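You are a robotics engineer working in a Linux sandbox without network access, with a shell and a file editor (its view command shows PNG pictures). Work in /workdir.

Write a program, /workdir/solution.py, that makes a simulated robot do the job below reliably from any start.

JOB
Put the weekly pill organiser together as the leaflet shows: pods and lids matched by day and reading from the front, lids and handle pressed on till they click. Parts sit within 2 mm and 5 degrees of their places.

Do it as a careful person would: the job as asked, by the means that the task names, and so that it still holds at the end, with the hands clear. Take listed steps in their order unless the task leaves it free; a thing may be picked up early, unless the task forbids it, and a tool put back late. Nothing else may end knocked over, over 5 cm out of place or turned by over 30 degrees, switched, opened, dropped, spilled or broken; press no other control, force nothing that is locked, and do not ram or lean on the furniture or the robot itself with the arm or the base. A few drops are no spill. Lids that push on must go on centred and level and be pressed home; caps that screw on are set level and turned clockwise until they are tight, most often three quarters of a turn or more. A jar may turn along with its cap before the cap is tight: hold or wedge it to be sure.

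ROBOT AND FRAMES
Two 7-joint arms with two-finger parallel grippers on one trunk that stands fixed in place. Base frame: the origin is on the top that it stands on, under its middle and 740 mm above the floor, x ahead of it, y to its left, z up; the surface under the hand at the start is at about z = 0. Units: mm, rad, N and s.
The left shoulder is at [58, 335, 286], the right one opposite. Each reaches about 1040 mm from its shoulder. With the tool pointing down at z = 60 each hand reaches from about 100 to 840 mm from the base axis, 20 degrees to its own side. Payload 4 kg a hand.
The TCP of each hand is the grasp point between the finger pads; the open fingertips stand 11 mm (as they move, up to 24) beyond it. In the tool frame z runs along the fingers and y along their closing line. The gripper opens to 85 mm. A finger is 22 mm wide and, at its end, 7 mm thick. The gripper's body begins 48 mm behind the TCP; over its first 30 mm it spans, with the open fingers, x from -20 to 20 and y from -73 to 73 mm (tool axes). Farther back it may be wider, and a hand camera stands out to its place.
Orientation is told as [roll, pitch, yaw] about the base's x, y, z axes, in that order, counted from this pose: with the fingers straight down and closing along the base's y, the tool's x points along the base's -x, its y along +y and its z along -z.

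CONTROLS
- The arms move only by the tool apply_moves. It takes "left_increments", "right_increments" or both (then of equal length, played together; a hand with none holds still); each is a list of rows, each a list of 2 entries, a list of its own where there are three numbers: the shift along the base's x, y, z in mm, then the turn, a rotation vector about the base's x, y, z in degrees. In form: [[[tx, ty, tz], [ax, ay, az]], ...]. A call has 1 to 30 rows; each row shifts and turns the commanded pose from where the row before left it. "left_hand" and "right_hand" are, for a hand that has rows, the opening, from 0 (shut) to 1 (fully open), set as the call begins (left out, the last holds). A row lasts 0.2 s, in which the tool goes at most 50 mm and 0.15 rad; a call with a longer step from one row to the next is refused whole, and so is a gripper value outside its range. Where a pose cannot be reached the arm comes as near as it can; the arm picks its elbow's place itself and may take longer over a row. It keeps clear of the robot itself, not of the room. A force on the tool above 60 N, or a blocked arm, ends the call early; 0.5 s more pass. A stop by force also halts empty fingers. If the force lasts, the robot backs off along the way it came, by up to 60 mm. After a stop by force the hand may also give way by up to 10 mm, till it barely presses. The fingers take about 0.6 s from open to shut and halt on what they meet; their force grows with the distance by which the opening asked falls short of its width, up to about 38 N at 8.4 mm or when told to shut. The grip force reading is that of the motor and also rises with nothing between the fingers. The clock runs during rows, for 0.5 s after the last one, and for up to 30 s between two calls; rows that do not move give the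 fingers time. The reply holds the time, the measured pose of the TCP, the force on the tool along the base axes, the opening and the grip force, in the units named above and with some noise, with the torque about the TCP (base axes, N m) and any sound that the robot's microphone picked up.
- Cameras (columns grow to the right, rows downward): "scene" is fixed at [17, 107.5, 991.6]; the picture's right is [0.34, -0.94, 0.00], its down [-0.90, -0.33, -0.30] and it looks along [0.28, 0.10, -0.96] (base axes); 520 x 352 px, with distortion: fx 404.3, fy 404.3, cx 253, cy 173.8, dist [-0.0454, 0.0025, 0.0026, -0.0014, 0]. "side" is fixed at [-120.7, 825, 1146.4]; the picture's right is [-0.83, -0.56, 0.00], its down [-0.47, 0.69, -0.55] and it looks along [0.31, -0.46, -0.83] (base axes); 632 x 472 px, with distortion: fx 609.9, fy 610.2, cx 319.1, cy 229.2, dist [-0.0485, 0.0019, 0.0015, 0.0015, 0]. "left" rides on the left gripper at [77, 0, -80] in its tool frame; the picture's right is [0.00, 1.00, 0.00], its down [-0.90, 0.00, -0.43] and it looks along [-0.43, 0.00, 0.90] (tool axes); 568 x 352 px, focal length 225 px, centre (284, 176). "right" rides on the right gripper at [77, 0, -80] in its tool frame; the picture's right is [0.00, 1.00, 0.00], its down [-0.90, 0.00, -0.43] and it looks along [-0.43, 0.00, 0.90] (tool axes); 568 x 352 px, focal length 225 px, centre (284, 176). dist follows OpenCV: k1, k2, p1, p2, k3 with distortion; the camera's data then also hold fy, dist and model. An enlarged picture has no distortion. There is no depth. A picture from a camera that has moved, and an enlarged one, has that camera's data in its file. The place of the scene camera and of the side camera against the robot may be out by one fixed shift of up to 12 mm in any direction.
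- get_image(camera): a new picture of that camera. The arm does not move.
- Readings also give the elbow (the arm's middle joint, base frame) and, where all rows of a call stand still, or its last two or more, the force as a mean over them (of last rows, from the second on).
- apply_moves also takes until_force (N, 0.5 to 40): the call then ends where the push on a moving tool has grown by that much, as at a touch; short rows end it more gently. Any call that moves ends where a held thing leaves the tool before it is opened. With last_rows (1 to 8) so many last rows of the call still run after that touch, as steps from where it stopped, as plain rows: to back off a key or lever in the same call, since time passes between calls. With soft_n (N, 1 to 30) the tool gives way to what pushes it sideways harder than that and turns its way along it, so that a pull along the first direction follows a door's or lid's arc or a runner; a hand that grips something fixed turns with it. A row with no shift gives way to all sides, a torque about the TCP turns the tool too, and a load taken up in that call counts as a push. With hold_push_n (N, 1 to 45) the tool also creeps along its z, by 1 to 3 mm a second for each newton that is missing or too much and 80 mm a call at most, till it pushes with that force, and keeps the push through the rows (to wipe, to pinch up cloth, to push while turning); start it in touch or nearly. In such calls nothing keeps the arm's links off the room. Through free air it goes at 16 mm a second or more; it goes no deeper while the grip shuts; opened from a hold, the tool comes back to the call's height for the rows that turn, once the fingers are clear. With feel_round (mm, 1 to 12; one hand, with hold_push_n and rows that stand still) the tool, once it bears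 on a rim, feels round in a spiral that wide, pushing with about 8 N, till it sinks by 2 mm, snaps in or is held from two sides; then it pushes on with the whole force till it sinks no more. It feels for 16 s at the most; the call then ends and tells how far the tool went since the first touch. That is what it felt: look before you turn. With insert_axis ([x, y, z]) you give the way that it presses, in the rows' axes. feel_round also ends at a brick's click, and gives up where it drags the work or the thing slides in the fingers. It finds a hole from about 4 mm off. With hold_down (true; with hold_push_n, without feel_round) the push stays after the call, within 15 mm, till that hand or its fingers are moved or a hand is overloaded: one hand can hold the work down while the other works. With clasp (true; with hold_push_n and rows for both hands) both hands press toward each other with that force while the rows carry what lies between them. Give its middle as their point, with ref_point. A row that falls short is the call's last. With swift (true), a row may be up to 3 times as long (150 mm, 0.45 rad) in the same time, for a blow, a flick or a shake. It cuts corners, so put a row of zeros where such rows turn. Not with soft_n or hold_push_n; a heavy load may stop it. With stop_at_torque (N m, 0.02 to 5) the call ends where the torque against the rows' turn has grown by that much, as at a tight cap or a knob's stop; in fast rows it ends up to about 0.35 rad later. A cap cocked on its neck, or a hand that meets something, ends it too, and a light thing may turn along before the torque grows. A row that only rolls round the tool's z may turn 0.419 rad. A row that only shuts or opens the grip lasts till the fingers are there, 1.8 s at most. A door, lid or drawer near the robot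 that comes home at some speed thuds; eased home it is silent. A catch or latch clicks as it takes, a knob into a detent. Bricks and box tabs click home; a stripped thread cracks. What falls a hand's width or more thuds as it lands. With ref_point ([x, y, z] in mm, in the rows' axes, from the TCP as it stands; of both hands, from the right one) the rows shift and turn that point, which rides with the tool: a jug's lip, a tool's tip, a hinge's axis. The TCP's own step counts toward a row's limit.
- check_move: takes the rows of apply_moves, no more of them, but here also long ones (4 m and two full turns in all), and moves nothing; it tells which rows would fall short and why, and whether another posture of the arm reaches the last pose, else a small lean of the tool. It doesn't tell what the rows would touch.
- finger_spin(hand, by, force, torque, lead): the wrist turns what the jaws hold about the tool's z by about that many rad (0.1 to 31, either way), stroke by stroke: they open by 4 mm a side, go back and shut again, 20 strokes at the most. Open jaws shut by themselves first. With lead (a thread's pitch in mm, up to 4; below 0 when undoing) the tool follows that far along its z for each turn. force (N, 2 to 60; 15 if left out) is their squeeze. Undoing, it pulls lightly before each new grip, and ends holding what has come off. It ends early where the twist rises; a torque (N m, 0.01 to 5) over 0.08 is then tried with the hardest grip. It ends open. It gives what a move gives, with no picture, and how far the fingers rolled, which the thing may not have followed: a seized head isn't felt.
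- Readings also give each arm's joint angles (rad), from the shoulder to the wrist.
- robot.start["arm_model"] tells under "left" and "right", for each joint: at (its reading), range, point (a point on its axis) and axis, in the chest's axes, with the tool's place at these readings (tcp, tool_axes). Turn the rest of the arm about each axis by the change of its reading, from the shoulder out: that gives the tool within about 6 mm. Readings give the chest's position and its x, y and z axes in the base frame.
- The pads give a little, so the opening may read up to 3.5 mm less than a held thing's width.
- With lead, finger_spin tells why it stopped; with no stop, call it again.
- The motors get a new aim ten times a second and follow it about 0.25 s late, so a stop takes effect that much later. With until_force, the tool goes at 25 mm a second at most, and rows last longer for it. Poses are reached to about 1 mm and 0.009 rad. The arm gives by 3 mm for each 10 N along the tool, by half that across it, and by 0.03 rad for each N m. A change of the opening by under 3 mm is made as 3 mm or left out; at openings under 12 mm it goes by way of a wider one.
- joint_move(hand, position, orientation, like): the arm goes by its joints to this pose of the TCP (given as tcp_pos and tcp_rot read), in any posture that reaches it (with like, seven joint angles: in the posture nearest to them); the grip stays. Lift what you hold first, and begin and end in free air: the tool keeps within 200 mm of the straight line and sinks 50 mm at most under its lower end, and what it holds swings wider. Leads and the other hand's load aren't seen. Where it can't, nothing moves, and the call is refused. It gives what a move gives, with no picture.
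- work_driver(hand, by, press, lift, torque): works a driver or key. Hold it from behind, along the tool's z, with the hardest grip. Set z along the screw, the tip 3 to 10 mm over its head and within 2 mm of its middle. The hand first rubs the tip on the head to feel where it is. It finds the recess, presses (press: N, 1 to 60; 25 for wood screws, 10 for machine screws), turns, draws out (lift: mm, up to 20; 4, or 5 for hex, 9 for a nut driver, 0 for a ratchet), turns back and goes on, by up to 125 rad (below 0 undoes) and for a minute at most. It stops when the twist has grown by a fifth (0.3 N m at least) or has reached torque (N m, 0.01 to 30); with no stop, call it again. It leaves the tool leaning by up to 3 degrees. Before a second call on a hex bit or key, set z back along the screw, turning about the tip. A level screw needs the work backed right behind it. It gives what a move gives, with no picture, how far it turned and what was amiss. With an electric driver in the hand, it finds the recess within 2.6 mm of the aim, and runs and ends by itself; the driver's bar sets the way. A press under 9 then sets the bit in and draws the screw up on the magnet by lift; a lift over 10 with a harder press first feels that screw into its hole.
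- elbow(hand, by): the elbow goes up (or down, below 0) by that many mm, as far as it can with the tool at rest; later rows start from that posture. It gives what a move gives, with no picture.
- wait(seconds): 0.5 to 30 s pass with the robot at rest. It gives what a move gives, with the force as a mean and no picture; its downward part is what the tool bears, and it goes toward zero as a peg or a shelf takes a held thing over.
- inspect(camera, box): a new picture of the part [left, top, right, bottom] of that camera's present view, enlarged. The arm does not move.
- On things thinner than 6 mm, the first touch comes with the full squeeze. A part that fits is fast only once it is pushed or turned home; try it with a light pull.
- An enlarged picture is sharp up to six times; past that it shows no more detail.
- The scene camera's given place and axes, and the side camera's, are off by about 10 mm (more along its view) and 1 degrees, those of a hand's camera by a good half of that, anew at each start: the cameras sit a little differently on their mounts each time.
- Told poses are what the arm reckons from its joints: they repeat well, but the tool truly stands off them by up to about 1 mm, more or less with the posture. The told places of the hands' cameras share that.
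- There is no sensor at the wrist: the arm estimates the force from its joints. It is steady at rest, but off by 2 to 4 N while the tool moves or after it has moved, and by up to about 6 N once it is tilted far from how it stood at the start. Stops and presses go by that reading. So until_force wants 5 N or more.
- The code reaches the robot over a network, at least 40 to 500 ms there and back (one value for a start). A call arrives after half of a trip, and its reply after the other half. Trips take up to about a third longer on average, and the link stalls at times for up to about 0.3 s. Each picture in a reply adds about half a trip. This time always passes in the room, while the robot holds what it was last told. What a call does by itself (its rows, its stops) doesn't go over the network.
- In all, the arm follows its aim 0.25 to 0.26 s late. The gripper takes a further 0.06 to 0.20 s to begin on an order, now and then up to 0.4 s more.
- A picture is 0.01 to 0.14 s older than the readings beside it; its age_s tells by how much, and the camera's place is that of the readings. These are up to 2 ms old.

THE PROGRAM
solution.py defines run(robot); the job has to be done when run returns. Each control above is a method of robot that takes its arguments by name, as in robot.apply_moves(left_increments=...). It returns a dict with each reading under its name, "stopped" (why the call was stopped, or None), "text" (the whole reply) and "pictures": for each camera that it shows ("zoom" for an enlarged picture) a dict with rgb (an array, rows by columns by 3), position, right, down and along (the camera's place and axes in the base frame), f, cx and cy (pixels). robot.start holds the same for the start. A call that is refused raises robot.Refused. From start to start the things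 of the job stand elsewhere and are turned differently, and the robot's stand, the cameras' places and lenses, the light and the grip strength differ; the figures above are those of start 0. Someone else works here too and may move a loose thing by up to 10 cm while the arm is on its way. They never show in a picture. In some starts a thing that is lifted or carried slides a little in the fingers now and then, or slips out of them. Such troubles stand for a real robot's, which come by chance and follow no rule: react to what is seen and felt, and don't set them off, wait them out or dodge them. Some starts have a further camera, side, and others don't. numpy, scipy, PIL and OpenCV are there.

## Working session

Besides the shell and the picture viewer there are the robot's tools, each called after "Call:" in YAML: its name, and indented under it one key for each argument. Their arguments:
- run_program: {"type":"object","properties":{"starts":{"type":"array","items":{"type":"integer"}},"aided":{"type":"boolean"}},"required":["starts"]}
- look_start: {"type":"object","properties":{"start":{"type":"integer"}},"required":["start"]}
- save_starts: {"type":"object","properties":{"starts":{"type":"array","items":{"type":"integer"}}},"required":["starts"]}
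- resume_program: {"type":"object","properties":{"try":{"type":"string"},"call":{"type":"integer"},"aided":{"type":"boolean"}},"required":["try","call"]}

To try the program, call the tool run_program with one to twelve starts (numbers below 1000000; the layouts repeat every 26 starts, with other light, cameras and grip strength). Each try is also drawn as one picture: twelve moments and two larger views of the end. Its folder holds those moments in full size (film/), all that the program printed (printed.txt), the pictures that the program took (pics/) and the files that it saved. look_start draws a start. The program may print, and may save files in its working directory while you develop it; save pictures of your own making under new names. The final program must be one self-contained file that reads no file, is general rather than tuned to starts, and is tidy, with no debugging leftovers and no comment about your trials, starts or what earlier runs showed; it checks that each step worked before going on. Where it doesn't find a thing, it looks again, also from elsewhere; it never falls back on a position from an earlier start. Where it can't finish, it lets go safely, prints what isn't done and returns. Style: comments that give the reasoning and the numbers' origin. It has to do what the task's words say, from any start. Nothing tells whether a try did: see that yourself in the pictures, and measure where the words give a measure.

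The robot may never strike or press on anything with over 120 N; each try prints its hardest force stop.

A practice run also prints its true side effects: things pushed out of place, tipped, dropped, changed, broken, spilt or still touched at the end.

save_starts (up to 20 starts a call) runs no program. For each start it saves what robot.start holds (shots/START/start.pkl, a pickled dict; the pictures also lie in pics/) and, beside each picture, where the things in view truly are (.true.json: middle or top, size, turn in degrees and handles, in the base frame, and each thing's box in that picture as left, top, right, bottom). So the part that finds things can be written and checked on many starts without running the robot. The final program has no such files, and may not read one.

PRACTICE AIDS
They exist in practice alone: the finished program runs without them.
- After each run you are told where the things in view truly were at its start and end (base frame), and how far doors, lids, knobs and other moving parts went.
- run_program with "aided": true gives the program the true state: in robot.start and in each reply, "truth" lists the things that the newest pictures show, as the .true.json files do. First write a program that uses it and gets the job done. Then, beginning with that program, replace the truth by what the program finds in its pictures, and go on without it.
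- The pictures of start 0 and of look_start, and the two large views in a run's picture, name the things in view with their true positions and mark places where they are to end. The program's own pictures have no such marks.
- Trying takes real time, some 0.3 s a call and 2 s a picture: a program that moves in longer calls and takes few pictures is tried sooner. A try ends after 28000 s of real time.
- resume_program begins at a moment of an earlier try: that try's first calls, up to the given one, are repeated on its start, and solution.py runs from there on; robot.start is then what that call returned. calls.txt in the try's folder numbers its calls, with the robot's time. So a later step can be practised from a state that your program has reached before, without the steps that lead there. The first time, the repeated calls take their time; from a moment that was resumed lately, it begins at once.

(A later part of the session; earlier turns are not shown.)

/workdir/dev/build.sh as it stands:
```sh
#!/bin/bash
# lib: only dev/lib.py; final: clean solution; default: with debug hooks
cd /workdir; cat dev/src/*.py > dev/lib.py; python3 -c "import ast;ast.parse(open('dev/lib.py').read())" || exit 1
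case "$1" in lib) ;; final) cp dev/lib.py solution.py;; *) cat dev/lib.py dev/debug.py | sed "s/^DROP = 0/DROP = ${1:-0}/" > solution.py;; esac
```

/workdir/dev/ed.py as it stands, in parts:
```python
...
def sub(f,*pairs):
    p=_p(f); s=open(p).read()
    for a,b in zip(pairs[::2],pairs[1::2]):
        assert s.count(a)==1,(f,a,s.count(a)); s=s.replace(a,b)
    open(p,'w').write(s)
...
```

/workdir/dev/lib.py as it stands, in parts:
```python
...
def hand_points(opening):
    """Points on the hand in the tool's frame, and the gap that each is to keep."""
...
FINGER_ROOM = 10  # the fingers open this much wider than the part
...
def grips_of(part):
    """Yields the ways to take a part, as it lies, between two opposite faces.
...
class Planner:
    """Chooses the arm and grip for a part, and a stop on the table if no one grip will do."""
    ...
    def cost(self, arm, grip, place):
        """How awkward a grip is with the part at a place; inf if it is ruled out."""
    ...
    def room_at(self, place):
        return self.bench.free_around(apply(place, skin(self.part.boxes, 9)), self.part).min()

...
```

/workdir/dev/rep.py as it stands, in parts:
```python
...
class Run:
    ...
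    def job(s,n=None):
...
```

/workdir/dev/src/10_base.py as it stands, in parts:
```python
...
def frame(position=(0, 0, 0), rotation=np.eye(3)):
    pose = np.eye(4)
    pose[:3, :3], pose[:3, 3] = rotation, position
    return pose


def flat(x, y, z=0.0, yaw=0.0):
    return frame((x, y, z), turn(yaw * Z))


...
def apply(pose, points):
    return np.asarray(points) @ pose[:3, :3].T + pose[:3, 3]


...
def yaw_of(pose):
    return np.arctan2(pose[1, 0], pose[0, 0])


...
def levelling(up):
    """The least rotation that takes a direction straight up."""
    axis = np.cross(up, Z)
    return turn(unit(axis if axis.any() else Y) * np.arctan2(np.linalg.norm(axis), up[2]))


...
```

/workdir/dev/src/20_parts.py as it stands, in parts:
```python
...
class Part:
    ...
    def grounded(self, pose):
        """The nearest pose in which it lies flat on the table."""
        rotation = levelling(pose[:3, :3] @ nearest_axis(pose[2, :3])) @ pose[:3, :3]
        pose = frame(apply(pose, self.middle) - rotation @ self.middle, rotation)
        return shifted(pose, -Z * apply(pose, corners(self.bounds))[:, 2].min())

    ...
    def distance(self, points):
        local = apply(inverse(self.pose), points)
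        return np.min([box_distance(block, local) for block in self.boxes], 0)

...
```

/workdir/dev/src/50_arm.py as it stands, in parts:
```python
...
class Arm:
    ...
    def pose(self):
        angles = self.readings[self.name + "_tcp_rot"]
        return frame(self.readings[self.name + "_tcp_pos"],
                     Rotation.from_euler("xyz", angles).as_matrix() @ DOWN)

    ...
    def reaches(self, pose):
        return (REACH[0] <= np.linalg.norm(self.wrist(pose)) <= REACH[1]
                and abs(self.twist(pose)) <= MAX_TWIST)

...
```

```bash
cd /workdir; cat dev/src/65_plan.py
```

```text
# ------------------------------------------------------------- choosing grips

# tool: its pose in the part's frame. up: the part's axis that is up when it is put down.
Grip = namedtuple("Grip", "tool width cost up")
Plan = namedtuple("Plan", "part arm grip spot")  # spot: a pose on the table, or None for the seat

FINGER_ROOM = 10  # the fingers open this much wider than the part
APPROACH = 40  # the last picture is taken this far above a grip or a seat
# How far the pads reach down a part: those on a pod must end above the caddy, those on
# a lid above the pod, and the handle's bar goes well inside them.
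BITE = {"caddy": 12, "pod": 12, "lid": 6.7, "handle": 16}


def grips_of(part):
    """Yields the ways to take a part, as it lies, between two opposite faces.

    Costs are in degrees of lean.
    """
    up = part.up
    pad = grid(np.linspace(-11, 11, 23), [0], np.linspace(-36, 0, 37)).reshape(-1, 3)
    for closing, lean in itertools.product((X, Y, Z, -X, -Y, -Z),
                                           (0, 12, -12, 24, -24, 35, -35, 45, -45)):
        if closing @ up:
            continue
        side = np.cross(closing, up)
        rotation = turn(lean * DEG * closing) @ np.c_[-side, closing, -up]
        # Leaning 45 degrees one way and then the other, the hand rolls a part a quarter over.
        next_up = np.sign(lean) * side
        rolls = abs(lean) == 45 and (next_up[2] == 1 or up[2] == -1 and closing[1] != 0)
        for block in part.boxes[1:] if rolls and part.kind == "handle" else part.boxes[:1]:
            size, middle = np.ptp(block, axis=0), block.mean(0)
            width, height = size @ np.abs(closing), size @ np.abs(up)
            if width + FINGER_ROOM > 85:
                continue
            face = (pad + Z * tip_reach(width)) @ rotation.T
            if rolls:  # the pads end just above the table, before and after
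                shift = sum(way * (2 - size @ np.abs(way) / 2 - (face @ way).min())
                            for way in (up, next_up))
                yield Grip(frame(middle + shift, rotation), width, 0, next_up)
                continue
            shift = up * (height / 2 - BITE[part.kind] - (face @ up).min())
            bearing = face[np.abs((face + shift) @ up) < height / 2].mean(0)
            for offset in (0, 60, -60, 120, -120) if part.kind == "caddy" else (0,):
                yield Grip(frame(middle + shift + side * (offset - bearing @ side), rotation),
                           width, abs(lean) + abs(offset) / 10 + 500 * (up[2] < 1), up)


def way_in(tool):
    """The direction nearest to straight up in which the pads slide off a part."""
    return unit(Z - tool[2, 1] * tool[:3, 1])


class Planner:
    """Chooses the arm and grip for a part, and a stop on the table if no one grip will do."""

    STOP_COST = 30

    def __init__(self, bench, part):
        self.bench, self.part = bench, part
        self.seat = bench.caddy.pose @ part.seat
        self.verdicts = {}

    def cost(self, arm, grip, place):
        """How awkward a grip is with the part at a place; inf if it is ruled out."""
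        tool = place @ grip.tool
        poses = [shifted(tool, way_in(tool) * rise) for rise in (0, 15, APPROACH)]
        if not (arm.reaches(tool) and arm.reaches(poses[-1])):
            return np.inf
        spare = self.bench.clearance(poses, grip.width + FINGER_ROOM, but=self.part)
        if spare < -1:
            return np.inf
        span = np.linalg.norm(arm.wrist(tool))
        return (3 * max(0, 5 - spare) + 40 * max(0, -spare) + 0.3 * max(0, REACH[0] + 15 - span)
                + 0.25 * arm.twist(tool) ** 4 + 30 * abs(tool[2, 1]))

    def confirmed(self, arm, grip, place):
        """Whether the robot itself finds the grip possible, with the other arm aside."""
        goal = place @ grip.tool
        key = arm.name, goal.tobytes()
        if key not in self.verdicts:
            self.bench.engage(arm)
            legs = self.bench.route(arm, shifted(goal, way_in(goal) * APPROACH), [goal])
            self.verdicts[key] = bool(legs)
        return self.verdicts[key]

    def spots(self, away_from):
        """Some free spots on the table, roomy and near the part's way."""
        points = grid(np.arange(60, 600, 15), np.arange(-660, 661, 15), [12]).reshape(-1, 3)
        room = self.bench.free_around(points, self.part)
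        if away_from is not None:
            room[np.linalg.norm(points - away_from, axis=1) < 130] = 0
        detour = sum(np.linalg.norm(points - p[:3, 3], axis=1) for p in (self.part.pose, self.seat))
        spans = [np.linalg.norm((points - arm.shoulder)[:, :2], axis=1) for arm in self.bench.arms]
        shared = (np.min(spans, 0) > REACH[0]) & (np.max(spans, 0) < REACH[1] - 20)
        score = np.where(room > 42, 8 * np.minimum(room, 70) - detour + 400 * shared, -np.inf)
        for _ in range(8):
            if score.max() > -np.inf:
                spot = points[score.argmax()]
                score[np.linalg.norm(points - spot, axis=1) < 50] = -np.inf
                yield spot

    def room_at(self, place):
        return self.bench.free_around(apply(place, skin(self.part.boxes, 9)), self.part).min()

    def cost_of_taking(self, arm, grip):
        return self.cost(arm, grip, self.part.pose) + 3 * (arm is not self.bench.active)

    @cached_property
    def takes(self):
        """The best ways to pick the part up, as (cost, arm, grip)."""
        part = self.part
        if (arm := part.carrier) in self.bench.arms:
            return [(0, arm, Grip(inverse(part.local), arm.opening, 0, part.up))]
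        options = [(self.cost_of_taking(arm, grip) + grip.cost / 2, arm, grip)
                   for arm in self.bench.arms for grip in grips_of(part)]
        possible = (take for take in cheapest(options) if self.confirmed(*take[1:], part.pose))
        return list(itertools.islice(possible, 2 if part.up[2] == 1 else 5))

    def to_table(self, onward=None, away_from=None):
        """A plan that leaves the part on a free spot, where an onward arm and grip can take it."""
        for spot in self.spots(away_from) if self.takes else ():
            options = []
            for (cost, arm, grip), yaw in itertools.product(self.takes, np.arange(12) * 30 * DEG):
                place = self.part.grounded(flat(*spot, yaw) @ frame(rotation=levelling(grip.up)))
                later = self.cost(*onward, place) if onward else 0
                if later < 15 and self.room_at(place) > 12:
                    options.append((cost + later + self.cost(arm, grip, place), arm, grip, place))
            for _, arm, grip, place in cheapest(options)[:3]:
                if self.confirmed(arm, grip, place) and (not onward or self.confirmed(*onward, place)):
                    return Plan(self.part, arm, grip, place)
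        return None

    @cached_property
    def puts(self):
        """The ways to hold the part at its seat, as (cost, arm, grip)."""
        # Between their neighbours, pods and lids can only be held by their ends.
        return cheapest((self.cost(arm, grip, self.seat) + grip.cost, arm, grip)
                        for arm in self.bench.arms for grip in grips_of(self.part)
                        if abs(grip.tool[1, 1]) > 0.9)

    def seat_is_open(self):
        return any(self.confirmed(arm, grip, self.seat) for _, arm, grip in self.puts)

    def to_seat(self):
        """A plan that takes the part to its seat, or to a stop on the way there."""
        options = [(put + self.cost_of_taking(arm, grip), arm, grip, False)
                   for put, arm, grip in self.puts]
        options += [(put + self.STOP_COST, arm, grip, True) for put, arm, grip in self.puts]
        for _, arm, grip, with_stop in cheapest(options):
            if not self.confirmed(arm, grip, self.seat):
                continue
            if with_stop and (plan := self.to_table((arm, grip))):
                return plan
            if not with_stop and self.confirmed(arm, grip, self.part.pose):
                return Plan(self.part, arm, grip, None)
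        return None

    def to_clear(self):
        """A plan that puts aside the nearest loose part, which may be in the fingers' way."""
        hull = apply(self.part.pose, skin(self.part.boxes, 9))
        loose = [p for p in self.bench.parts if p is not self.part and p.carrier is None]
        for distance, other in cheapest((p.distance(hull).min(), p) for p in loose):
            if distance < 60 and (plan := Planner(self.bench, other).to_table(None, self.part.centre)):
                return plan
        return None

    def to_slide(self, room_with):
        """A plan that slides the caddy to where room_with(its pose) is largest."""
        start, options = self.part.pose, []
        for bearing in np.arange(24) * 15 * DEG:
            for distance in (15, 30, 45):  # under 5 cm, it is still in its place
                place = shifted(start, distance * turn(bearing * Z)[:, 0])
                if self.room_at(place) < min(10, self.room_at(start)):
                    break
                options.append((room_with(start) - room_with(place), place))
        for (loss, place), (_, arm, grip) in itertools.product(cheapest(options), self.takes):
            if loss < -5 and self.cost(arm, grip, place) < np.inf and self.confirmed(arm, grip, place):
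                return Plan(self.part, arm, grip, place)
        return None
```

```bash
cd /workdir; cat dev/src/70_job.py
```

```text
# -------------------------------------------------------------------- the job

# Where each hand looks from (y to its own side): first, and when something is missing.
SURVEY = ((220, 570), (540, 400), (560, 80), (230, 130))
FURTHER = ((400, -100), (100, 80), (520, 250), (420, 650), (50, 620))
SURE = 0.6  # the agreement from which a fit counts; wrong places reach about 0.5
# Stopped this high above its seat, a part stands on the rim; inside it stops at 0 to 1.5 mm.
RIM = {"pod": 5, "lid": 2.8, "handle": 6}
PRESS = {"pod": 10, "lid": 28, "handle": 38}  # push fits take up to 24 N


class Job(Bench):
    """Finds the parts and puts them together."""

    def tour(self, spots):
        """Yields pictures from high above these spots, by either hand."""
        for arm in list(self.arms):
            self.engage(arm)
            for x, y in spots:
                if self.station(arm, x, arm.side * y):
                    yield arm.look()

    def survey(self):
        """Maps the table, calibrates the hand cameras and finds the parts."""
        overhead = Camera()
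        views = [arm.first_view for arm in self.arms]
        # Uncalibrated, the scene camera may be 30 mm off on the table, a hand's 15 mm.
        self.room.carve(View(self.robot.start["pictures"]["scene"], overhead), 12)
        for view in views:
            self.room.carve(view, 8)
        self.room.explain(trunk_distance, 35)
        for spots in (SURVEY, FURTHER):
            for view in self.tour(spots):
                views.append(view)
                self.room.carve(view, 8)
            for arm in self.arms:
                calibrate(arm.camera, views, self.caddy)
            if self.caddy.local is not None:
                break
        else:
            raise Trouble("the caddy is nowhere to be seen")
        for arm in list(self.arms):
            views += self.circle_caddy(arm, (190, 140, 190))
            self.room.carve(View(self.robot.get_image(camera="scene")["pictures"]["scene"],
                                 overhead), 12)
            if calibrate(arm.camera, views, self.caddy) < 2:
                raise Trouble(f"the {arm.name} camera can't be calibrated on the caddy")
        for view in views:
            self.room.carve(view)
        self.room.explain(self.caddy.distance)
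        for part in self.parts[-1:] + self.parts[:-1]:  # tall things first: they hide low ones
            self.find(part, views[2:])
        for part in self.parts[-1:] + self.parts[:-1]:
            if part.in_doubt:
                self.seek(part)
        for arm in list(self.arms):  # with the handle's place known, the hands may come lower
            calibrate(arm.camera, views + self.circle_caddy(arm, (75, 75, 75)), self.caddy)

    def circle_caddy(self, arm, heights):
        """Pictures of the caddy with the hand turned in different directions.

        The camera's mounting error turns with the hand and the caddy doesn't.
        """
        views = []

        def new(view):
            return all(gap(view.told, other.told)[1] > 80 * DEG for other in views)

        labels = apply(self.caddy.pose, [label.mean(0) for label in LABELS[2:5]])
        for height in heights:
            if self.face(arm, labels, height, new, self.caddy):
                views.append(arm.look())
        return views

    def find(self, part, views):
        """Searches whole pictures for a part that is the right way up on the table."""
        finder = {"caddy": find_caddy, "handle": find_handle}.get(part.kind, find_coloured)
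        return self.adopt(part, finder(part, views, self.things(part)))

    def adopt(self, part, places):
        """Settles on the best of a part's possible places, if any is good enough."""
        # Of things that look alike, the one nearest to the work is the part.
        near = self.caddy.pose if part.local is None else part.pose
        places = cheapest((gap(pose, near)[0] / 1200 - agreement, pose)
                          for agreement, pose in places if agreement > SURE)
        if places:
            part.pose, part.in_doubt = places[0][1], False
            self.room.explain(part.distance)
        return bool(places)

    def track(self, part, views, sizes=STANDING):
        """Refines a part's pose if the pictures show it about there."""
        before = part.pose
        if part.carrier is None and part.lies_flat:
            part.pose = part.grounded(before)
        shaded = part.carrier is not None  # pads and neighbours spoil some of its edges
        if fit(part, views, self.things(), sizes) > SURE - 0.05 - 0.1 * shaded:
            return True
        part.pose = before
        return False

    def search(self, part):
        """Yields pictures from where the hand is, round a part's last place, then all over."""
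        yield self.active.look()
        eyes = []
        for height in (200, 260, 260) * (part.local is not None):
            if arm := self.face_anew(np.r_[part.centre[:2], 50][None], height, eyes, part):
                yield arm.look()
        yield from self.tour(SURVEY + FURTHER)

    def seek(self, part):
        """Finds a part anew. One that has been seen before may have fallen since."""
        views, tried = [], []
        for view in self.search(part):
            views = views[-3:] + [view]
            if part.local is None or part.kind == "caddy":
                found = self.find(part, [view])
            elif len(views) < 3:
                continue
            elif part.kind == "handle":
                found = self.adopt(part, [place for up in (Z, Y) for place
                                          in find_handle(part, views, self.things(part), up)])
            else:
                found = self.examine(part, views, tried)
            if found:
                return
        raise Trouble(f"the {part.name} is nowhere to be seen")

    def examine(self, part, views, tried):
        """Looks from all sides at the likeliest spot not yet tried for a pod or lid."""
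        others = self.things(part)
        points = grid(*[np.arange(-304, 305, 8)] * 2, (8, 20, 34, 48)).reshape(-1, 3)
        nearness = 1 / (1 + (np.linalg.norm(points, axis=1) / 250) ** 2)
        points += part.centre * (1, 1, 0)
        shares = stray_share(part, views, others, points) * (self.free_around(points, part) > 3)
        for spot in tried:
            shares[np.linalg.norm(points - spot, axis=1) < 40] = 0
        if shares.max() < 0.15 or len(tried) >= 4:
            return False
        tried.append(spot := points[(shares * nearness).argmax()])

        def aslant(view):
            return 0.6 < unit(view.eye - spot)[2] < 0.88

        eyes, close = [], []
        for _ in range(4):
            if arm := self.face_anew(spot[None] + 5 * Z, 130, eyes, part, aslant, 150):
                close.append(arm.look(spot + corners(box(45, 45, 20))))
        if len(close) < 2:
            return False
        points = spot + grid(*[np.arange(-24, 25, 4)] * 3).reshape(-1, 3)
        shares = stray_share(part, close, others, points) * (self.free_around(points, part) > 3)
        return self.adopt(part, [find_fallen(part, points[shares.argmax()], close, others)])

    def face_anew(self, points, height, eyes, part, wanted=lambda view: True, apart=90):
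        """Takes either camera to a place apart from the eyes so far; returns its arm."""
        def good(view):
            sight = np.linspace(points.mean(0), view.eye, 12)[3:]
            return (wanted(view) and all(np.linalg.norm(view.eye - eye) > apart for eye in eyes)
                    and self.room.distance(sight).min() > 10)

        for arm in list(self.arms):
            if self.face(arm, points, height, good, part):
                eyes.append(arm.view_from(arm.pose).eye)
                return arm
        return None

    def notice(self, view):
        """Notes the loose parts that a picture no longer shows in their places."""
        for part in self.things(self.caddy):
            if (part.carrier is None and gap(view.pose, part.pose)[0] < 400
                    and view.sees(part.surroundings(0), self.things(part)).sum() > 3
                    and self.room.distance(np.linspace(part.centre, view.eye, 20)).min() > 10
                    and not colour_matches(part, [view], self.things())):
                part.lose()

    def locate_caddy(self, view):
        """Measures the caddy afresh: it is loose, and each arm sees it a little elsewhere."""
        if not (self.track(self.caddy, [view]) or self.find(self.caddy, [view])):
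            self.caddy.lose()
            raise Trouble("the caddy is no longer where it was")

    def read(self, part):
        """Looks closely at a pod or lid and turns its pose so that the front is right."""
        def shows_print(view):
            toward = unit(apply(inverse(part.pose), view.eye))
            return abs(toward[1]) > 0.4 if part.kind == "pod" else toward[2] > 0.75

        eyes, misses = [], 0
        while len(eyes) < 5 and misses < 2:
            points = apply(part.pose, grid([-14, 0, 14], [-26, 26], [16]).reshape(-1, 3))
            if not (arm := self.face_anew(points, 170, eyes, part, shows_print)):
                break
            if part.carrier:
                self.locate_caddy(arm.look())
            view = arm.look(part.surroundings(12))
            if not self.track(part, [view]):
                misses += 1
            elif vote := front_vote(part, view, self.things()):
                part.pose = part.pose @ flat(0, 0, 0, np.pi * (vote < 0))
                part.was_read = True
                return True
        return False

    def take(self, arm, part, grip):
        """Grips a part, with a last look just before the fingers go down."""
        def give_up(why):
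            part.lose()
            raise Trouble(why)

        self.engage(arm)
        planned, views = part.pose, []
        way = way_in(planned @ grip.tool)
        hover = shifted(planned @ grip.tool, way * APPROACH)
        arm.set_opening(grip.width + FINGER_ROOM)
        if part.kind == "handle":  # neither of its ends shows from above its middle
            self.go_to_first(arm, (shifted(hover, s * planned[:3, 0]) for s in (90, -90, 60, -60)))
            views.append(arm.look())
        self.travel(arm, hover)
        views.append(arm.look())
        self.notice(views[-1])
        if part.in_doubt or not self.track(part, views) or gap(part.pose, planned)[0] > 8:
            give_up(f"the {part.name} is no longer where it was")
        if part.lies_flat:
            part.pose = part.grounded(part.pose)
        goal = part.pose @ grip.tool
        arm.follow([shifted(goal, way * (APPROACH if part.up[2] < 1 else BITE[part.kind] + 8))], step=12)
        if arm.lower(goal) > 2.5:
            give_up("the fingers met something on their way down")
        arm.set_opening(0)
        if abs(arm.opening - grip.width) > 4:
            give_up(f"the fingers shut to {arm.opening:.0f} mm on the {part.name}")
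        part.hand_to(arm)
        arm.load, arm.span = part, arm.opening
        # The pads have centred and squared it.
        ideal = inverse(grip.tool)
        part.local = shifted(ideal, (inverse(arm.pose) @ goal)[:3, 3] * (1, 0, 1))

    def measure_load(self, arm, view):
        """Fits the load's pose in the fingers; tells whether it could."""
        part, taken = arm.load, arm.load.pose
        if not self.track(part, [view], SLID):
            return False
        # One picture tells depth and pitch to 0.7 mm and 1 degree: less than the grip does.
        sunk, pitched = abs((part.pose - taken)[2, 3]), gap(taken, part.pose)[1]
        if sunk < (3 if part.kind == "handle" else 1.5) and pitched < 2.5 * DEG:
            part.pose = taken
            self.track(part, [view], GRIPPED)
        return True

    def release(self, arm, carrier):
        part, arm.load = arm.load, None
        part.hand_to(carrier)
        arm.set_opening(arm.opening + FINGER_ROOM)
        arm.back_off(-APPROACH * arm.aim[:3, 2])

    def set_down(self, arm, spot):
        """Puts the load on the table, which it finds by touch."""
        part = arm.load
        self.travel(arm, shifted(spot @ inverse(part.local), Z * APPROACH))
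        measured = self.measure_load(arm, arm.look(part.surroundings(8)))
        goal = spot @ inverse(part.local)
        arm.follow([shifted(goal, Z * (15 if measured else APPROACH))], step=12)
        left = arm.lower(shifted(goal, -2 * Z))
        self.release(arm, None)
        part.pose = part.grounded(part.pose)
        if left > 6 or not measured:
            part.lose()

    def line_up(self, arm):
        """Holds the load over its place, measures both and returns the tool's pose at the seat."""
        part = arm.load
        pod = self.parts[part.day] if part.kind == "lid" else None

        def goal():
            seat = self.caddy.pose @ part.seat
            if pod:  # it has a little play in its bay
                seat = flat(*pod.centre[:2], seat[2, 3], yaw_of(pod.pose))
            return seat @ inverse(part.local)

        for _ in range(4):
            expected = goal()
            aside = -20 * unit(expected[:3, 0] * (1, 1, 0)) * bool(pod)  # to uncover the pod
            self.travel(arm, shifted(expected, Z * APPROACH + aside))
            whole = close = arm.look()
            if part.day is not None:
                close = arm.look(np.concatenate([p.surroundings(6) for p in (part, pod) if p]))
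            if not self.measure_load(arm, close):
                raise Trouble(f"the {part.name} has shifted in the fingers")
            if pod and front_vote(part, close, self.things()) < 0:
                part.was_read = False
                raise Trouble(f"the {part.name} is held back to front")
            self.locate_caddy(whole)
            if pod:
                pod.local = pod.seat
                self.track(pod, [close], (1, 1, 0, 0, 0, 0.02))
            if gap(expected, goal())[0] < 5 and gap(expected, goal())[1] < 4 * DEG:
                return goal()
        raise Trouble(f"the {part.name} can't be lined up with its place")

    def insert(self, arm):
        """Lowers the load into its place and presses it home."""
        part, snaps = arm.load, arm.snaps

        def above():
            return arm.pose[2, 3] - goal[2, 3]

        def home():
            return above() < 3 if part.kind == "pod" else arm.snaps > snaps

        for _ in range(3):
            goal = self.line_up(arm)
            arm.follow([shifted(goal, Z * APPROACH)],
                       [shifted(goal, Z * (12 if part.kind == "lid" else 22))], step=12)
            arm.lower(shifted(goal, -3 * Z))
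            print("   touch", part.name, round(above(), 2), (arm.pose - goal)[:2, 3].round(2))
            # A light push takes it off a chamfer; on the rim the hand has to feel round.
            for feel in (False, True, False):
                if home():
                    break
                if feel:
                    arm.press(PRESS[part.kind], feel_round=3)
                else:
                    arm.press(PRESS[part.kind if above() < RIM[part.kind] else "pod"])
                print("   felt" if feel else "   pressed", round(above(), 2), arm.snaps - snaps, (arm.pose - goal)[:2, 3].round(2))
            if home():
                self.release(arm, self.caddy)
                return
            arm.back_off(Z * APPROACH, 20)
        raise Trouble(f"the {part.name} doesn't go in")

    def check_seated(self, part):
        """Looks whether a part that went home stays in its place and reads from the front."""
        part.local = part.seat
        if part.kind == "pod":
            seen = self.read(part)
        else:
            view = self.active.look()
            self.locate_caddy(view)
            seen = self.track(part, [view])
        distance, angle = gap(part.local, part.seat)
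        print("   seated", part.name, (part.local - part.seat)[:3, 3].round(2), (rotvec_of(part.local) / DEG).round(1), "" if seen else "UNSEEN")
        if part.kind == "pod" and not (seen and distance < 3 and angle < 5 * DEG):
            part.lose()
            raise Trouble(f"the {part.name} doesn't sit right")
        part.local = part.seat

    def next_plan(self, part):
        """The next carry that brings a part nearer to its seat."""
        planner = Planner(self, part)
        if not (part.lies_flat and part.up[2] == 1):
            plan = planner.to_table()
        elif part.day is not None and not (part.was_read or self.read(part)):
            part.lose()
            raise Trouble(f"the {part.name}'s print can't be read")
        elif not (plan := planner.to_seat()) and not planner.seat_is_open():
            plan = Planner(self, self.caddy).to_slide(
                lambda pose: self.free_around(apply(pose @ part.seat, [130 * Z]))[0])
        plan = plan or planner.to_clear()
        if not plan:
            raise Trouble(f"no grip on the {part.name} is free")
        return plan

    def advance(self, part):
        """Makes one carry for a part's sake."""
        for lost in [self.caddy] + self.parts:
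            if lost.in_doubt:
                self.seek(lost)
        part, arm, grip, spot = self.next_plan(part)
        print(part.name, arm.name, grip.width, round(grip.cost), spot is not None and spot[:2, 3], arm.readings["t"])
        self.take(arm, part, grip)
        if part is self.caddy:
            arm.follow([shifted(spot @ inverse(part.local), Z)], step=5)
            self.release(arm, None)
            return
        arm.back_off(way_in(arm.aim) * APPROACH, 20)
        if spot is not None:
            self.set_down(arm, spot)
        else:
            self.insert(arm)
            self.check_seated(part)

    def install(self, part):
        for _ in range(12):
            try:
                self.advance(part)
            except Trouble as trouble:
                print(f"{part.name}: {trouble}")
                for arm in list(self.arms):
                    self.let_go(arm)
                if "no grip" in str(trouble) or "nowhere" in str(trouble): break
            if part.carrier is self.caddy:
                return
        raise Trouble(f"the {part.name} could not be put in")

    def let_go(self, arm):
        """Leaves the hand empty and in free air, whatever went wrong."""
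        with suppress(Trouble):
            if arm.load and arm.load is not self.caddy:
                if plan := Planner(self, arm.load).to_table():
                    self.set_down(arm, plan.spot)
        if part := arm.load:
            arm.load = None
            part.lose()
        if part or arm.pose[2, 3] < 100:
            arm.set_opening(arm.opening + FINGER_ROOM)
            arm.back_off(Z * APPROACH)


def run(robot):
    job = Job(robot)
    try:
        job.survey()
        for part in job.parts:
            job.install(part)
    except Trouble as trouble:
        print("Not finished:", trouble)
    job.park(job.active)
```

```bash
cd /workdir; ls -t dev/*.py | head -8; ls -t /tmp/*.py | head; cat dev/rep.py; cat dev/brief.sh; cat dev/ed.py
```

```text
dev/rep.py
dev/lib.py
dev/t10.py
dev/fails.py
dev/plot.py
dev/held.py
dev/debug.py
dev/show.py
/tmp/q.py
/tmp/e.py
import pickle,sys,glob,time
sys.path.insert(0,'/workdir/dev')
from vis import *
import lib
class Stop(Exception): pass
class Run:
    def __init__(s,name):
        s.dir=sorted(glob.glob(f'/workdir/runs/*{name}'))[-1]; s.s=int(s.dir.split('start')[-1])
        s.d=pickle.load(open(s.dir+'/log.pkl','rb')); s.log=s.d['log']; s.ev=s.d['ev']
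        s.start=s.d.get('start') or pickle.load(open(f'/workdir/shots/{s.s}/start.pkl','rb'))
        for c,p in s.start['pictures'].items():
            if 'rgb' not in p: p['rgb']=cv2.imread(f'{s.dir}/pics/000_{c}.png')[:,:,::-1].copy()
    def pic(s,n):
        k,a,o=s.log[n-1]; p=dict(list(o['pictures'].values())[0])
        F=sorted((int(f.split('/')[-1].split('_')[0]),f) for f in glob.glob(f'{s.dir}/pics/*.png') if '/000_' not in f)
        p['rgb']=cv2.imread(F[s.pics().index(n)][1])[:,:,::-1].copy(); return p
    def reading(s,n):
        for k,a,o in s.log[:n][::-1]:
            if o and 'left_tcp_pos' in o: return o
        return s.start
    def job(s,n=None):
        r=Fake(s); j=Job(r)
        for a in j.arms: a.camera.error,a.camera.white,a.camera.table=s.d['cams'][a.name]
        j.room.taken=np.unpackbits(s.d['taken'])[:j.room.taken.size].reshape(j.room.taken.shape).astype(bool)
        poses=s.d['poses']
        if n:
            e=[e for e in s.ev if e['n']<=n]
            if e: poses=e[-1]['things']
            j.arms[0].readings.update(s.reading(n))
            for a in j.arms: a.aim=a.pose
        for k,d,T in poses:
            for p in [j.caddy]+j.parts:
                if (p.kind,p.day)==(k,d): p.pose=T; p.in_doubt=False
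        return j
    def view(s,n):
        k,a,o=s.log[n-1]; c=Camera(); name=a['camera']
        if name=='scene': return View(s.pic(n),c)
        c.error,c.white,c.table=s.d['cams'][name]; arm=Arm(Fake(s),dict(s.reading(n)),name); v=View(s.pic(n),c,arm); v.n=n; return v
    def event(s,e):
        P=[]
        for k,d,T in e['things']:
            p=Part(k,d); p.pose=T; P.append(p)
            if (k,d)==(e['kind'],e['day']): me=p
        return me,P,[s.view(v[0]) for v in e['views']]
    def pics(s,a=0,b=10**9): return [i+1 for i,(k,_,o) in enumerate(s.log) if k in('get_image','inspect') and o and a<=i+1<=b]
class Fake:
    Refused=Stop
    def __init__(s,run): s.start=run.start
    def check_move(s,**k): return {'text':''}
def roommap(j,k=5):
    j.room.distance(np.zeros((1,3))); solid=j.room.fields[0]<0
    h=np.where(solid.any(2),solid.shape[2]-solid[:,:,::-1].argmax(2),0)
    im=cv2.applyColorMap((h*9).astype(np.uint8),cv2.COLORMAP_JET); im[h==0]=255; im[j.room.fields[1]<0]//=3
    im=cv2.resize(im,None,fx=k,fy=k,interpolation=cv2.INTER_NEAREST)
    for p in j.things():
        q=(p.surroundings(0)[:,:2]-j.room.cells[0,0,0,:2])/10*k+k/2
        cv2.polylines(im,[cv2.convexHull(q[:,::-1].astype(np.int32))],True,(0,140,0),1)
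    return im[::-1,::-1][8*k:-10*k]
#!/bin/bash
# one-line-per-part digest of a run's printed text
for d in /workdir/runs/$1*; do echo "== $(basename $d)"; grep -v '^$' $d/printed.txt | python3 -c "
import sys,re
out=[];cur=''
for l in sys.stdin:
    l=l.rstrip()
    m=re.match(r'(\w+ \w+|handle|caddy) (left|right) ([\d.]+) (\d+) (.*) [\d.]+$',l)
    if m: cur+=' |'+(m[1][:2]+m[1][4])+m[2][0].upper()+(m[4] if m[4]!='0' else '')+('>' if m[5]!='False' else ''); continue
    m=re.match(r'   (touch|pressed|felt) \D*?(-?[\d.]+) (\d )?',l)
    if m: cur+=' '+m[1][0]+'%.1f'%float(m[2])+('*'*int(m[3]) if m[3] else ''); continue
    m=re.match(r'   track .*SLID True \S+ \[(.*?)\]',l)
    if m:
        z=float(m[1].split()[2]); cur+=' s%.1f'%z if abs(z)>1.2 else ''; continue
    m=re.match(r'   seated .*?\[(.*?)\] \[(.*?)\]',l)
    if m and 'UNSEEN' not in l and max(abs(float(x)) for x in m[1].split())<1.5 and max(abs(float(x)) for x in m[2].split())<3.5: continue
    if cur: print(cur); cur=''
    print(l[:170])
"; done
import glob
def _p(f): return glob.glob('/workdir/dev/src/'+f+'*')[0] if f[0].isdigit() else '/workdir/dev/'+f
def sub(f,*pairs):
    p=_p(f); s=open(p).read()
    for a,b in zip(pairs[::2],pairs[1::2]):
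        assert s.count(a)==1,(f,a,s.count(a)); s=s.replace(a,b)
    open(p,'w').write(s)
def span(f,a,b,new):
    """replace from text a up to (not including) text b (None: end)"""
    p=_p(f); s=open(p).read(); assert s.count(a)==1,(f,a,s.count(a)); i=s.index(a); j=s.index(b,i+1) if b else len(s)
    open(p,'w').write(s[:i]+new+s[j:])
```

```bash
cd /workdir/dev; cat /tmp/q.py; cat > /tmp/q2.py <<'EOF'
from rep import *
r=Run('012_start3')
j=r.job(); j.active=j.arms[0]; j.engage=lambda a:None
for part,ups in ((j.parts[3],[-Z,X,Y]),(j.parts[10],[-Z,X,Y]),(j.parts[-1],[Y,-Y])):
  for up in ups:
    T=part.pose
    part.pose=part.grounded(flat(*T[:2,3],0,yaw_of(T))@frame(rotation=levelling(up)))
    print(part.name,up)
    for g in grips_of(part):
        if g.cost==0:
            tool=part.pose@g.tool
            pts,m=hand_points(round(g.width+FINGER_ROOM))
            c=apply(tool,pts)
            place=part.grounded(frame(rotation=levelling(g.up)))
            c2=apply(place@g.tool,pts)
            # hand body vs. part itself
            print('  ',g.width,g.up,g.tool[:3,1].round(),'table',(c[:,2]+1-m).min().round(1),(c2[:,2]+1-m).min().round(1),'self',(part.distance(c)).min().round(1),[round(Planner(j,part).cost(a,g,part.pose),1) for a in j.arms], [a.reaches(tool) for a in j.arms])
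    part.pose=T
EOF
PYTHONPATH=. python3 /tmp/q2.py
```

```text
import sys; sys.path.insert(0,'/workdir/dev')
from rep import *
r=Run('009_start15'); j=r.job(); j.engage=lambda a:None; p=j.parts[2]; p.was_read=True
t=time.time(); pl=j.next_plan(p); print(pl.part.name,pl.arm.name,pl.grip[1:],pl.spot[:2,3]-pl.part.pose[:2,3],time.time()-t)
r=Run('012_start1')
for i,up in ((3,X),(3,-Z),(3,Y),(8,-Z),(8,X),(14,Y)):
    j=r.job(); j.engage=lambda a:None; p=j.parts[i]; p.pose=p.grounded(p.pose@frame(rotation=levelling(up)))
    t=time.time(); pl=j.next_plan(p); print(pl.part.name,up,pl.arm.name,pl.grip[1:],pl.spot[:3,3],(pl.spot@pl.grip.tool)[2,2:],round(time.time()-t,1))Traceback (most recent call last):
  File "/tmp/q2.py", line 1, in <module>
    from rep import *
  File "/workdir/dev/rep.py", line 3, in <module>
    from vis import *
  File "/workdir/dev/vis.py", line 3, in <module>
    from lib import *
  File "/workdir/dev/lib.py", line 17, in <module>
    import cv2
ModuleNotFoundError: No module named 'cv2'
```

```bash
cd /workdir/dev; sed -i "1i import sys; sys.path.insert(0,'/workdir/dev')" /tmp/q2.py; python3 /tmp/q2.py
```

```text
THU pod [-0. -0. -1.]
   50.0 [-1.  0.  0.] [0. 1. 0.] table 2.7 -0.6 self 5.0 [inf, inf] [np.False_, np.False_]
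   50.0 [ 1. -0. -0.] [0. 1. 0.] table -0.6 2.7 self 5.0 [np.float64(40.2), inf] [np.True_, np.False_]
   50.0 [ 1.  0. -0.] [ 0. -1.  0.] table 2.7 -0.6 self 5.0 [inf, inf] [np.False_, np.False_]
   50.0 [-1. -0.  0.] [ 0. -1.  0.] table -0.6 2.7 self 5.0 [inf, inf] [np.False_, np.False_]
THU pod [1. 0. 0.]
   50.0 [-0. -0.  1.] [0. 1. 0.] table -0.6 2.7 self 5.0 [inf, inf] [np.True_, np.False_]
   50.0 [0. 0. 1.] [ 0. -1.  0.] table 2.7 -0.6 self 5.0 [inf, inf] [np.False_, np.False_]
THU pod [0. 1. 0.]
   32.0 [0. 0. 1.] [1. 0. 0.] table 2.2 0.7 self 5.0 [inf, inf] [np.False_, np.False_]
   32.0 [-0. -0.  1.] [-1.  0.  0.] table 0.7 2.2 self 5.0 [inf, inf] [np.True_, np.False_]
THU lid [-0. -0. -1.]
   50.0 [-1.  0.  0.] [0. 1. 0.] table 2.7 -0.6 self 5.0 [inf, inf] [np.True_, np.False_]
   50.0 [ 1. -0. -0.] [0. 1. 0.] table -0.6 2.7 self 5.0 [np.float64(40.2), inf] [np.True_, np.False_]
   50.0 [ 1.  0. -0.] [ 0. -1.  0.] table 2.7 -0.6 self 5.0 [np.float64(25.7), inf] [np.True_, np.False_]
   50.0 [-1. -0.  0.] [ 0. -1.  0.] table -0.6 2.7 self 5.0 [inf, inf] [np.True_, np.True_]
THU lid [1. 0. 0.]
   50.0 [-0. -0.  1.] [0. 1. 0.] table -0.6 7.7 self 5.0 [inf, inf] [np.True_, np.False_]
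   50.0 [0. 0. 1.] [ 0. -1.  0.] table 2.7 4.4 self 5.0 [np.float64(59.5), inf] [np.True_, np.False_]
THU lid [0. 1. 0.]
   32.0 [0. 0. 1.] [1. 0. 0.] table 2.2 5.7 self 5.0 [inf, inf] [np.True_, np.True_]
   32.0 [-0. -0.  1.] [-1.  0.  0.] table 0.7 7.2 self 5.0 [inf, inf] [np.True_, np.True_]
handle [0. 1. 0.]
   8.0 [0. 0. 1.] [1. 0. 0.] table 1.5 1.5 self 5.0 [inf, inf] [np.False_, np.False_]
   8.0 [0. 0. 1.] [1. 0. 0.] table 1.5 1.5 self 5.0 [inf, inf] [np.False_, np.True_]
   8.0 [-0. -0.  1.] [-1.  0.  0.] table 1.5 1.5 self 5.0 [inf, inf] [np.True_, np.False_]
   8.0 [-0. -0.  1.] [-1.  0.  0.] table 1.5 1.5 self 5.0 [inf, inf] [np.False_, np.True_]
handle [-0. -1. -0.]
   8.0 [-0. -0.  1.] [1. 0. 0.] table 1.5 1.5 self 5.0 [inf, inf] [np.False_, np.True_]
   8.0 [-0. -0.  1.] [1. 0. 0.] table 1.5 1.5 self 5.0 [inf, inf] [np.True_, np.True_]
   8.0 [-0.  0.  1.] [-1.  0.  0.] table 1.5 1.5 self 5.0 [inf, np.float64(16.5)] [np.False_, np.True_]
   8.0 [-0.  0.  1.] [-1.  0.  0.] table 1.5 1.5 self 5.0 [np.float64(29.7), inf] [np.True_, np.False_]
```

```bash
cd /workdir/dev; cat > /tmp/e.py <<'EOF'
from ed import *
sub('65','''def grips_of(part):
    """Yields the ways to take a part, as it lies, between two opposite faces.

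    Costs are in degrees of lean.
    """
    up = part.up
''','''def grips_of(part, up):
    """Yields the ways to take a part between two opposite faces, with that axis of it up.

    Costs are in degrees of lean.
    """
''','for arm in self.bench.arms for grip in grips_of(part)]','for arm in self.bench.arms for grip in grips_of(part, part.up)]',
'for arm in self.bench.arms for grip in grips_of(self.part)\n','for arm in self.bench.arms for grip in grips_of(self.part, Z)\n',
'''                later = self.cost(*onward, place) if onward else 0
                if later < 15 and self.room_at(place) > 12:
                    options.append((cost + later + self.cost(arm, grip, place), arm, grip, place))
''','''                later = self.cost(*onward, place) if onward else 0
                if later < 15 and self.room_at(place) > 12:
                    cost += later + self.cost(arm, grip, place)
                    if cost < np.inf and grip.up[2] < 1:  # it still has to be rolled from there
                        cost += min(self.cost(other, roll, place) for other in self.bench.arms
                                    for roll in grips_of(self.part, grip.up) if not roll.cost)
                    options.append((cost, arm, grip, place))
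''')
EOF
PYTHONPATH=. python3 /tmp/e.py; ./build.sh 0.4; python3 /tmp/q.py
```

```text
caddy left (np.float64(72.0), np.float64(6.0), array([0., 0., 1.])) [45.  0.] 1.256152868270874
THU pod [1. 0. 0.] right (np.float64(50.0), 0, array([0., 0., 1.])) [315.  60.   0.] [-0.71 24.63] 2.3
THU pod [-0. -0. -1.] right (np.float64(32.0), np.float64(500.0), array([-0.,  0., -1.])) [315.  60.  28.] [-1.  38.8] 3.0
THU pod [0. 1. 0.] left (np.float64(32.0), 0, array([-0., -0.,  1.])) [315.  60.   0.] [-0.71 25.9 ] 2.2
TUE lid [-0. -0. -1.] right (np.float64(50.0), 0, array([ 1.,  0., -0.])) [ 345. -195.   16.] [-0.71 24.63] 2.4
TUE lid [1. 0. 0.] right (np.float64(50.0), 0, array([0., 0., 1.])) [ 345. -195.    0.] [-0.71 29.63] 1.9
handle [0. 1. 0.] right (np.float64(8.0), np.float64(500.0), array([0., 1., 0.])) [435.  60.  10.] [-1. 28.] 2.4
```

Call:
run_program:
  starts: [0,4,6,15]
  aided: true

```text
start 0: the program ran to its end; ended at 399 s after 239 calls; force stops 0; side effects: none; picture: runs/013_start0/film.png
truly, at the start (base frame, mm): pill caddy middle [202.0, 222.0, 9.0], turned -87.0 degrees; red day pod middle [161.0, 487.0, 14.0], turned -11.0 degrees; orange day pod middle [497.0, 470.0, 14.0], turned -89.0 degrees; yellow day pod middle [232.0, 412.0, 14.0], turned -87.0 degrees; green day pod middle [275.0, 478.0, 14.0], turned -70.0 degrees; blue day pod middle [293.0, 551.0, 14.0], turned -70.0 degrees; purple day pod middle [340.0, 407.0, 14.0], turned -90.0 degrees; pink day pod middle [350.0, 473.0, 14.0], turned -75.0 degrees; red pod lid middle [324.0, -116.0, 7.0], turned -126.0 degrees; orange pod lid middle [415.0, 53.0, 7.0], turned -102.0 degrees; yellow pod lid middle [168.0, -5.0, 7.0], turned -68.0 degrees; green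 pod lid middle [338.0, -8.0, 7.0], turned -58.0 degrees; blue pod lid middle [494.0, -59.0, 7.0], turned -16.0 degrees; purple pod lid middle [489.0, 24.0, 7.0], turned -97.0 degrees; pink pod lid middle [251.0, -102.0, 7.0], turned -97.0 degrees; caddy handle middle [353.0, 234.0, 32.0], turned 111.0 degrees
truly, at the end (base frame, mm): pill caddy middle [202.0, 222.0, 9.0], turned -87.0 degrees; red day pod middle [202.0, 331.0, 19.0], turned -87.0 degrees; orange day pod middle [204.0, 295.0, 19.0], turned -87.0 degrees; yellow day pod middle [204.0, 259.0, 31.0], turned -65.0 degrees; green day pod middle [275.0, 478.0, 14.0], turned -70.0 degrees; blue day pod middle [293.0, 551.0, 14.0], turned -70.0 degrees; purple day pod middle [340.0, 407.0, 14.0], turned -90.0 degrees; pink day pod middle [350.0, 473.0, 14.0], turned -75.0 degrees; red pod lid middle [324.0, -116.0, 7.0], turned -126.0 degrees; orange pod lid middle [415.0, 53.0, 7.0], turned -102.0 degrees; yellow pod lid middle [168.0, -5.0, 7.0], turned -68.0 degrees; green pod lid middle [338.0, -8.0, 7.0], turned -58.0 degrees; blue pod lid middle [494.0, -59.0, 7.0], turned -16.0 degrees; purple pod lid middle [489.0, 24.0, 7.0], turned -97.0 degrees; pink pod lid middle [251.0, -102.0, 7.0], turned -97.0 degrees; caddy handle middle [353.0, 234.0, 32.0], turned 111.0 degrees

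start 4: the program ran to its end; ended at 640 s after 526 calls; force stops 0; side effects: none; picture: runs/013_start4/film.png
truly, at the start (base frame, mm): pill caddy middle [254.0, 97.0, 9.0], turned -101.0 degrees; red day pod middle [157.0, 304.0, 14.0], turned -93.0 degrees; orange day pod middle [514.0, 366.0, 14.0], turned -78.0 degrees; yellow day pod middle [244.0, 346.0, 14.0], turned -134.0 degrees; green day pod middle [270.0, 426.0, 14.0], turned 64.0 degrees; blue day pod middle [421.0, 409.0, 14.0], turned -71.0 degrees; purple day pod middle [315.0, 339.0, 14.0], turned -94.0 degrees; pink day pod middle [370.0, 280.0, 14.0], turned -90.0 degrees; red pod lid middle [328.0, -193.0, 7.0], turned -98.0 degrees; orange pod lid middle [477.0, -12.0, 7.0], turned -83.0 degrees; yellow pod lid middle [231.0, -99.0, 7.0], turned -111.0 degrees; green pod lid middle [374.0, -131.0, 7.0], turned -85.0 degrees; blue pod lid middle [533.0, -149.0, 7.0], turned -81.0 degrees; purple pod lid middle [443.0, -124.0, 7.0], turned 98.0 degrees; pink pod lid middle [149.0, -175.0, 7.0], turned 58.0 degrees; caddy handle middle [406.0, 97.0, 32.0], turned -83.0 degrees
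truly, at the end (base frame, mm): pill caddy middle [254.0, 97.0, 9.0], turned -101.0 degrees; red day pod middle [280.0, 202.0, 19.0], turned -101.0 degrees; orange day pod middle [346.0, 143.0, 25.0], turned 60.0 degrees; yellow day pod middle [244.0, 346.0, 14.0], turned -134.0 degrees; green day pod middle [270.0, 426.0, 14.0], turned 64.0 degrees; blue day pod middle [421.0, 409.0, 14.0], turned -71.0 degrees; purple day pod middle [315.0, 339.0, 14.0], turned -94.0 degrees; pink day pod middle [372.0, 284.0, 14.0], turned -88.0 degrees; red pod lid middle [328.0, -193.0, 7.0], turned -98.0 degrees; orange pod lid middle [477.0, -12.0, 7.0], turned -83.0 degrees; yellow pod lid middle [231.0, -99.0, 7.0], turned -111.0 degrees; green pod lid middle [374.0, -131.0, 7.0], turned -85.0 degrees; blue pod lid middle [533.0, -149.0, 7.0], turned -81.0 degrees; purple pod lid middle [443.0, -124.0, 7.0], turned 98.0 degrees; pink pod lid middle [149.0, -175.0, 7.0], turned 58.0 degrees; caddy handle middle [406.0, 96.0, 32.0], turned -83.0 degrees

start 6: the program ran to its end; ended at 790 s after 552 calls; force stops 0; side effects: none; picture: runs/013_start6/film.png
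truly, at the start (base frame, mm): pill caddy middle [154.0, 117.0, 9.0], turned 90.0 degrees; red day pod middle [138.0, 411.0, 14.0], turned -88.0 degrees; orange day pod middle [530.0, 467.0, 14.0], turned -63.0 degrees; yellow day pod middle [255.0, 370.0, 14.0], turned -77.0 degrees; green day pod middle [278.0, 498.0, 14.0], turned -68.0 degrees; blue day pod middle [352.0, 512.0, 14.0], turned -61.0 degrees; purple day pod middle [307.0, 278.0, 14.0], turned -120.0 degrees; pink day pod middle [392.0, 439.0, 14.0], turned 7.0 degrees; red pod lid middle [325.0, -95.0, 7.0], turned 96.0 degrees; orange pod lid middle [341.0, 121.0, 7.0], turned -80.0 degrees; yellow pod lid middle [357.0, 49.0, 7.0], turned -79.0 degrees; green pod lid middle [240.0, 8.0, 7.0], turned -109.0 degrees; blue pod lid middle [451.0, -12.0, 7.0], turned -68.0 degrees; purple pod lid middle [472.0, -83.0, 7.0], turned -59.0 degrees; pink pod lid middle [172.0, -101.0, 7.0], turned -117.0 degrees; caddy handle middle [447.0, 187.0, 32.0], turned -102.0 degrees
truly, at the end (base frame, mm): pill caddy middle [154.0, 117.0, 9.0], turned 90.0 degrees; red day pod middle [147.0, 9.0, 19.0], turned 90.0 degrees; orange day pod middle [147.0, 45.0, 19.0], turned 90.0 degrees; yellow day pod middle [148.0, 81.0, 19.0], turned 90.0 degrees; green day pod middle [289.0, 81.0, 14.0], turned 72.0 degrees; blue day pod middle [352.0, 512.0, 14.0], turned -61.0 degrees; purple day pod middle [307.0, 278.0, 14.0], turned -120.0 degrees; pink day pod middle [392.0, 439.0, 14.0], turned 7.0 degrees; red pod lid middle [325.0, -95.0, 7.0], turned 96.0 degrees; orange pod lid middle [341.0, 121.0, 7.0], turned -80.0 degrees; yellow pod lid middle [357.0, 49.0, 7.0], turned -79.0 degrees; green pod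 lid middle [240.0, 8.0, 7.0], turned -109.0 degrees; blue pod lid middle [451.0, -12.0, 7.0], turned -68.0 degrees; purple pod lid middle [472.0, -83.0, 7.0], turned -59.0 degrees; pink pod lid middle [172.0, -101.0, 7.0], turned -117.0 degrees; caddy handle middle [447.0, 187.0, 32.0], turned -102.0 degrees

start 15: the program ran to its end; ended at 107 s after 55 calls; force stops 0; side effects: none; picture: runs/013_start15/film.png
truly, at the start (base frame, mm): pill caddy middle [175.0, -300.0, 9.0], turned 83.0 degrees; red day pod middle [212.0, -31.0, 14.0], turned -55.0 degrees; orange day pod middle [537.0, -40.0, 14.0], turned -111.0 degrees; yellow day pod middle [221.0, -93.0, 14.0], turned -92.0 degrees; green day pod middle [331.0, -24.0, 14.0], turned -66.0 degrees; blue day pod middle [454.0, -7.0, 14.0], turned -100.0 degrees; purple day pod middle [396.0, -207.0, 14.0], turned 0.0 degrees; pink day pod middle [353.0, -124.0, 14.0], turned -70.0 degrees; red pod lid middle [322.0, -624.0, 7.0], turned -129.0 degrees; orange pod lid middle [432.0, -423.0, 7.0], turned -64.0 degrees; yellow pod lid middle [168.0, -500.0, 7.0], turned -115.0 degrees; green pod lid middle [286.0, -444.0, 7.0], turned -83.0 degrees; blue pod lid middle [400.0, -510.0, 7.0], turned -51.0 degrees; purple pod lid middle [494.0, -578.0, 7.0], turned -88.0 degrees; pink pod lid middle [234.0, -603.0, 7.0], turned -85.0 degrees; caddy handle middle [343.0, -323.0, 32.0], turned -88.0 degrees
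truly, at the end (base frame, mm): pill caddy middle [175.0, -300.0, 9.0], turned 83.0 degrees; red day pod middle [212.0, -31.0, 14.0], turned -55.0 degrees; orange day pod middle [537.0, -40.0, 14.0], turned -111.0 degrees; yellow day pod middle [221.0, -93.0, 14.0], turned -92.0 degrees; green day pod middle [331.0, -24.0, 14.0], turned -66.0 degrees; blue day pod middle [454.0, -7.0, 14.0], turned -100.0 degrees; purple day pod middle [396.0, -207.0, 14.0], turned 0.0 degrees; pink day pod middle [353.0, -124.0, 14.0], turned -70.0 degrees; red pod lid middle [322.0, -624.0, 7.0], turned -129.0 degrees; orange pod lid middle [432.0, -423.0, 7.0], turned -64.0 degrees; yellow pod lid middle [168.0, -500.0, 7.0], turned -115.0 degrees; green pod lid middle [286.0, -444.0, 7.0], turned -83.0 degrees; blue pod lid middle [400.0, -510.0, 7.0], turned -51.0 degrees; purple pod lid middle [494.0, -578.0, 7.0], turned -88.0 degrees; pink pod lid middle [234.0, -603.0, 7.0], turned -85.0 degrees; caddy handle middle [343.0, -323.0, 32.0], turned -88.0 degrees
```

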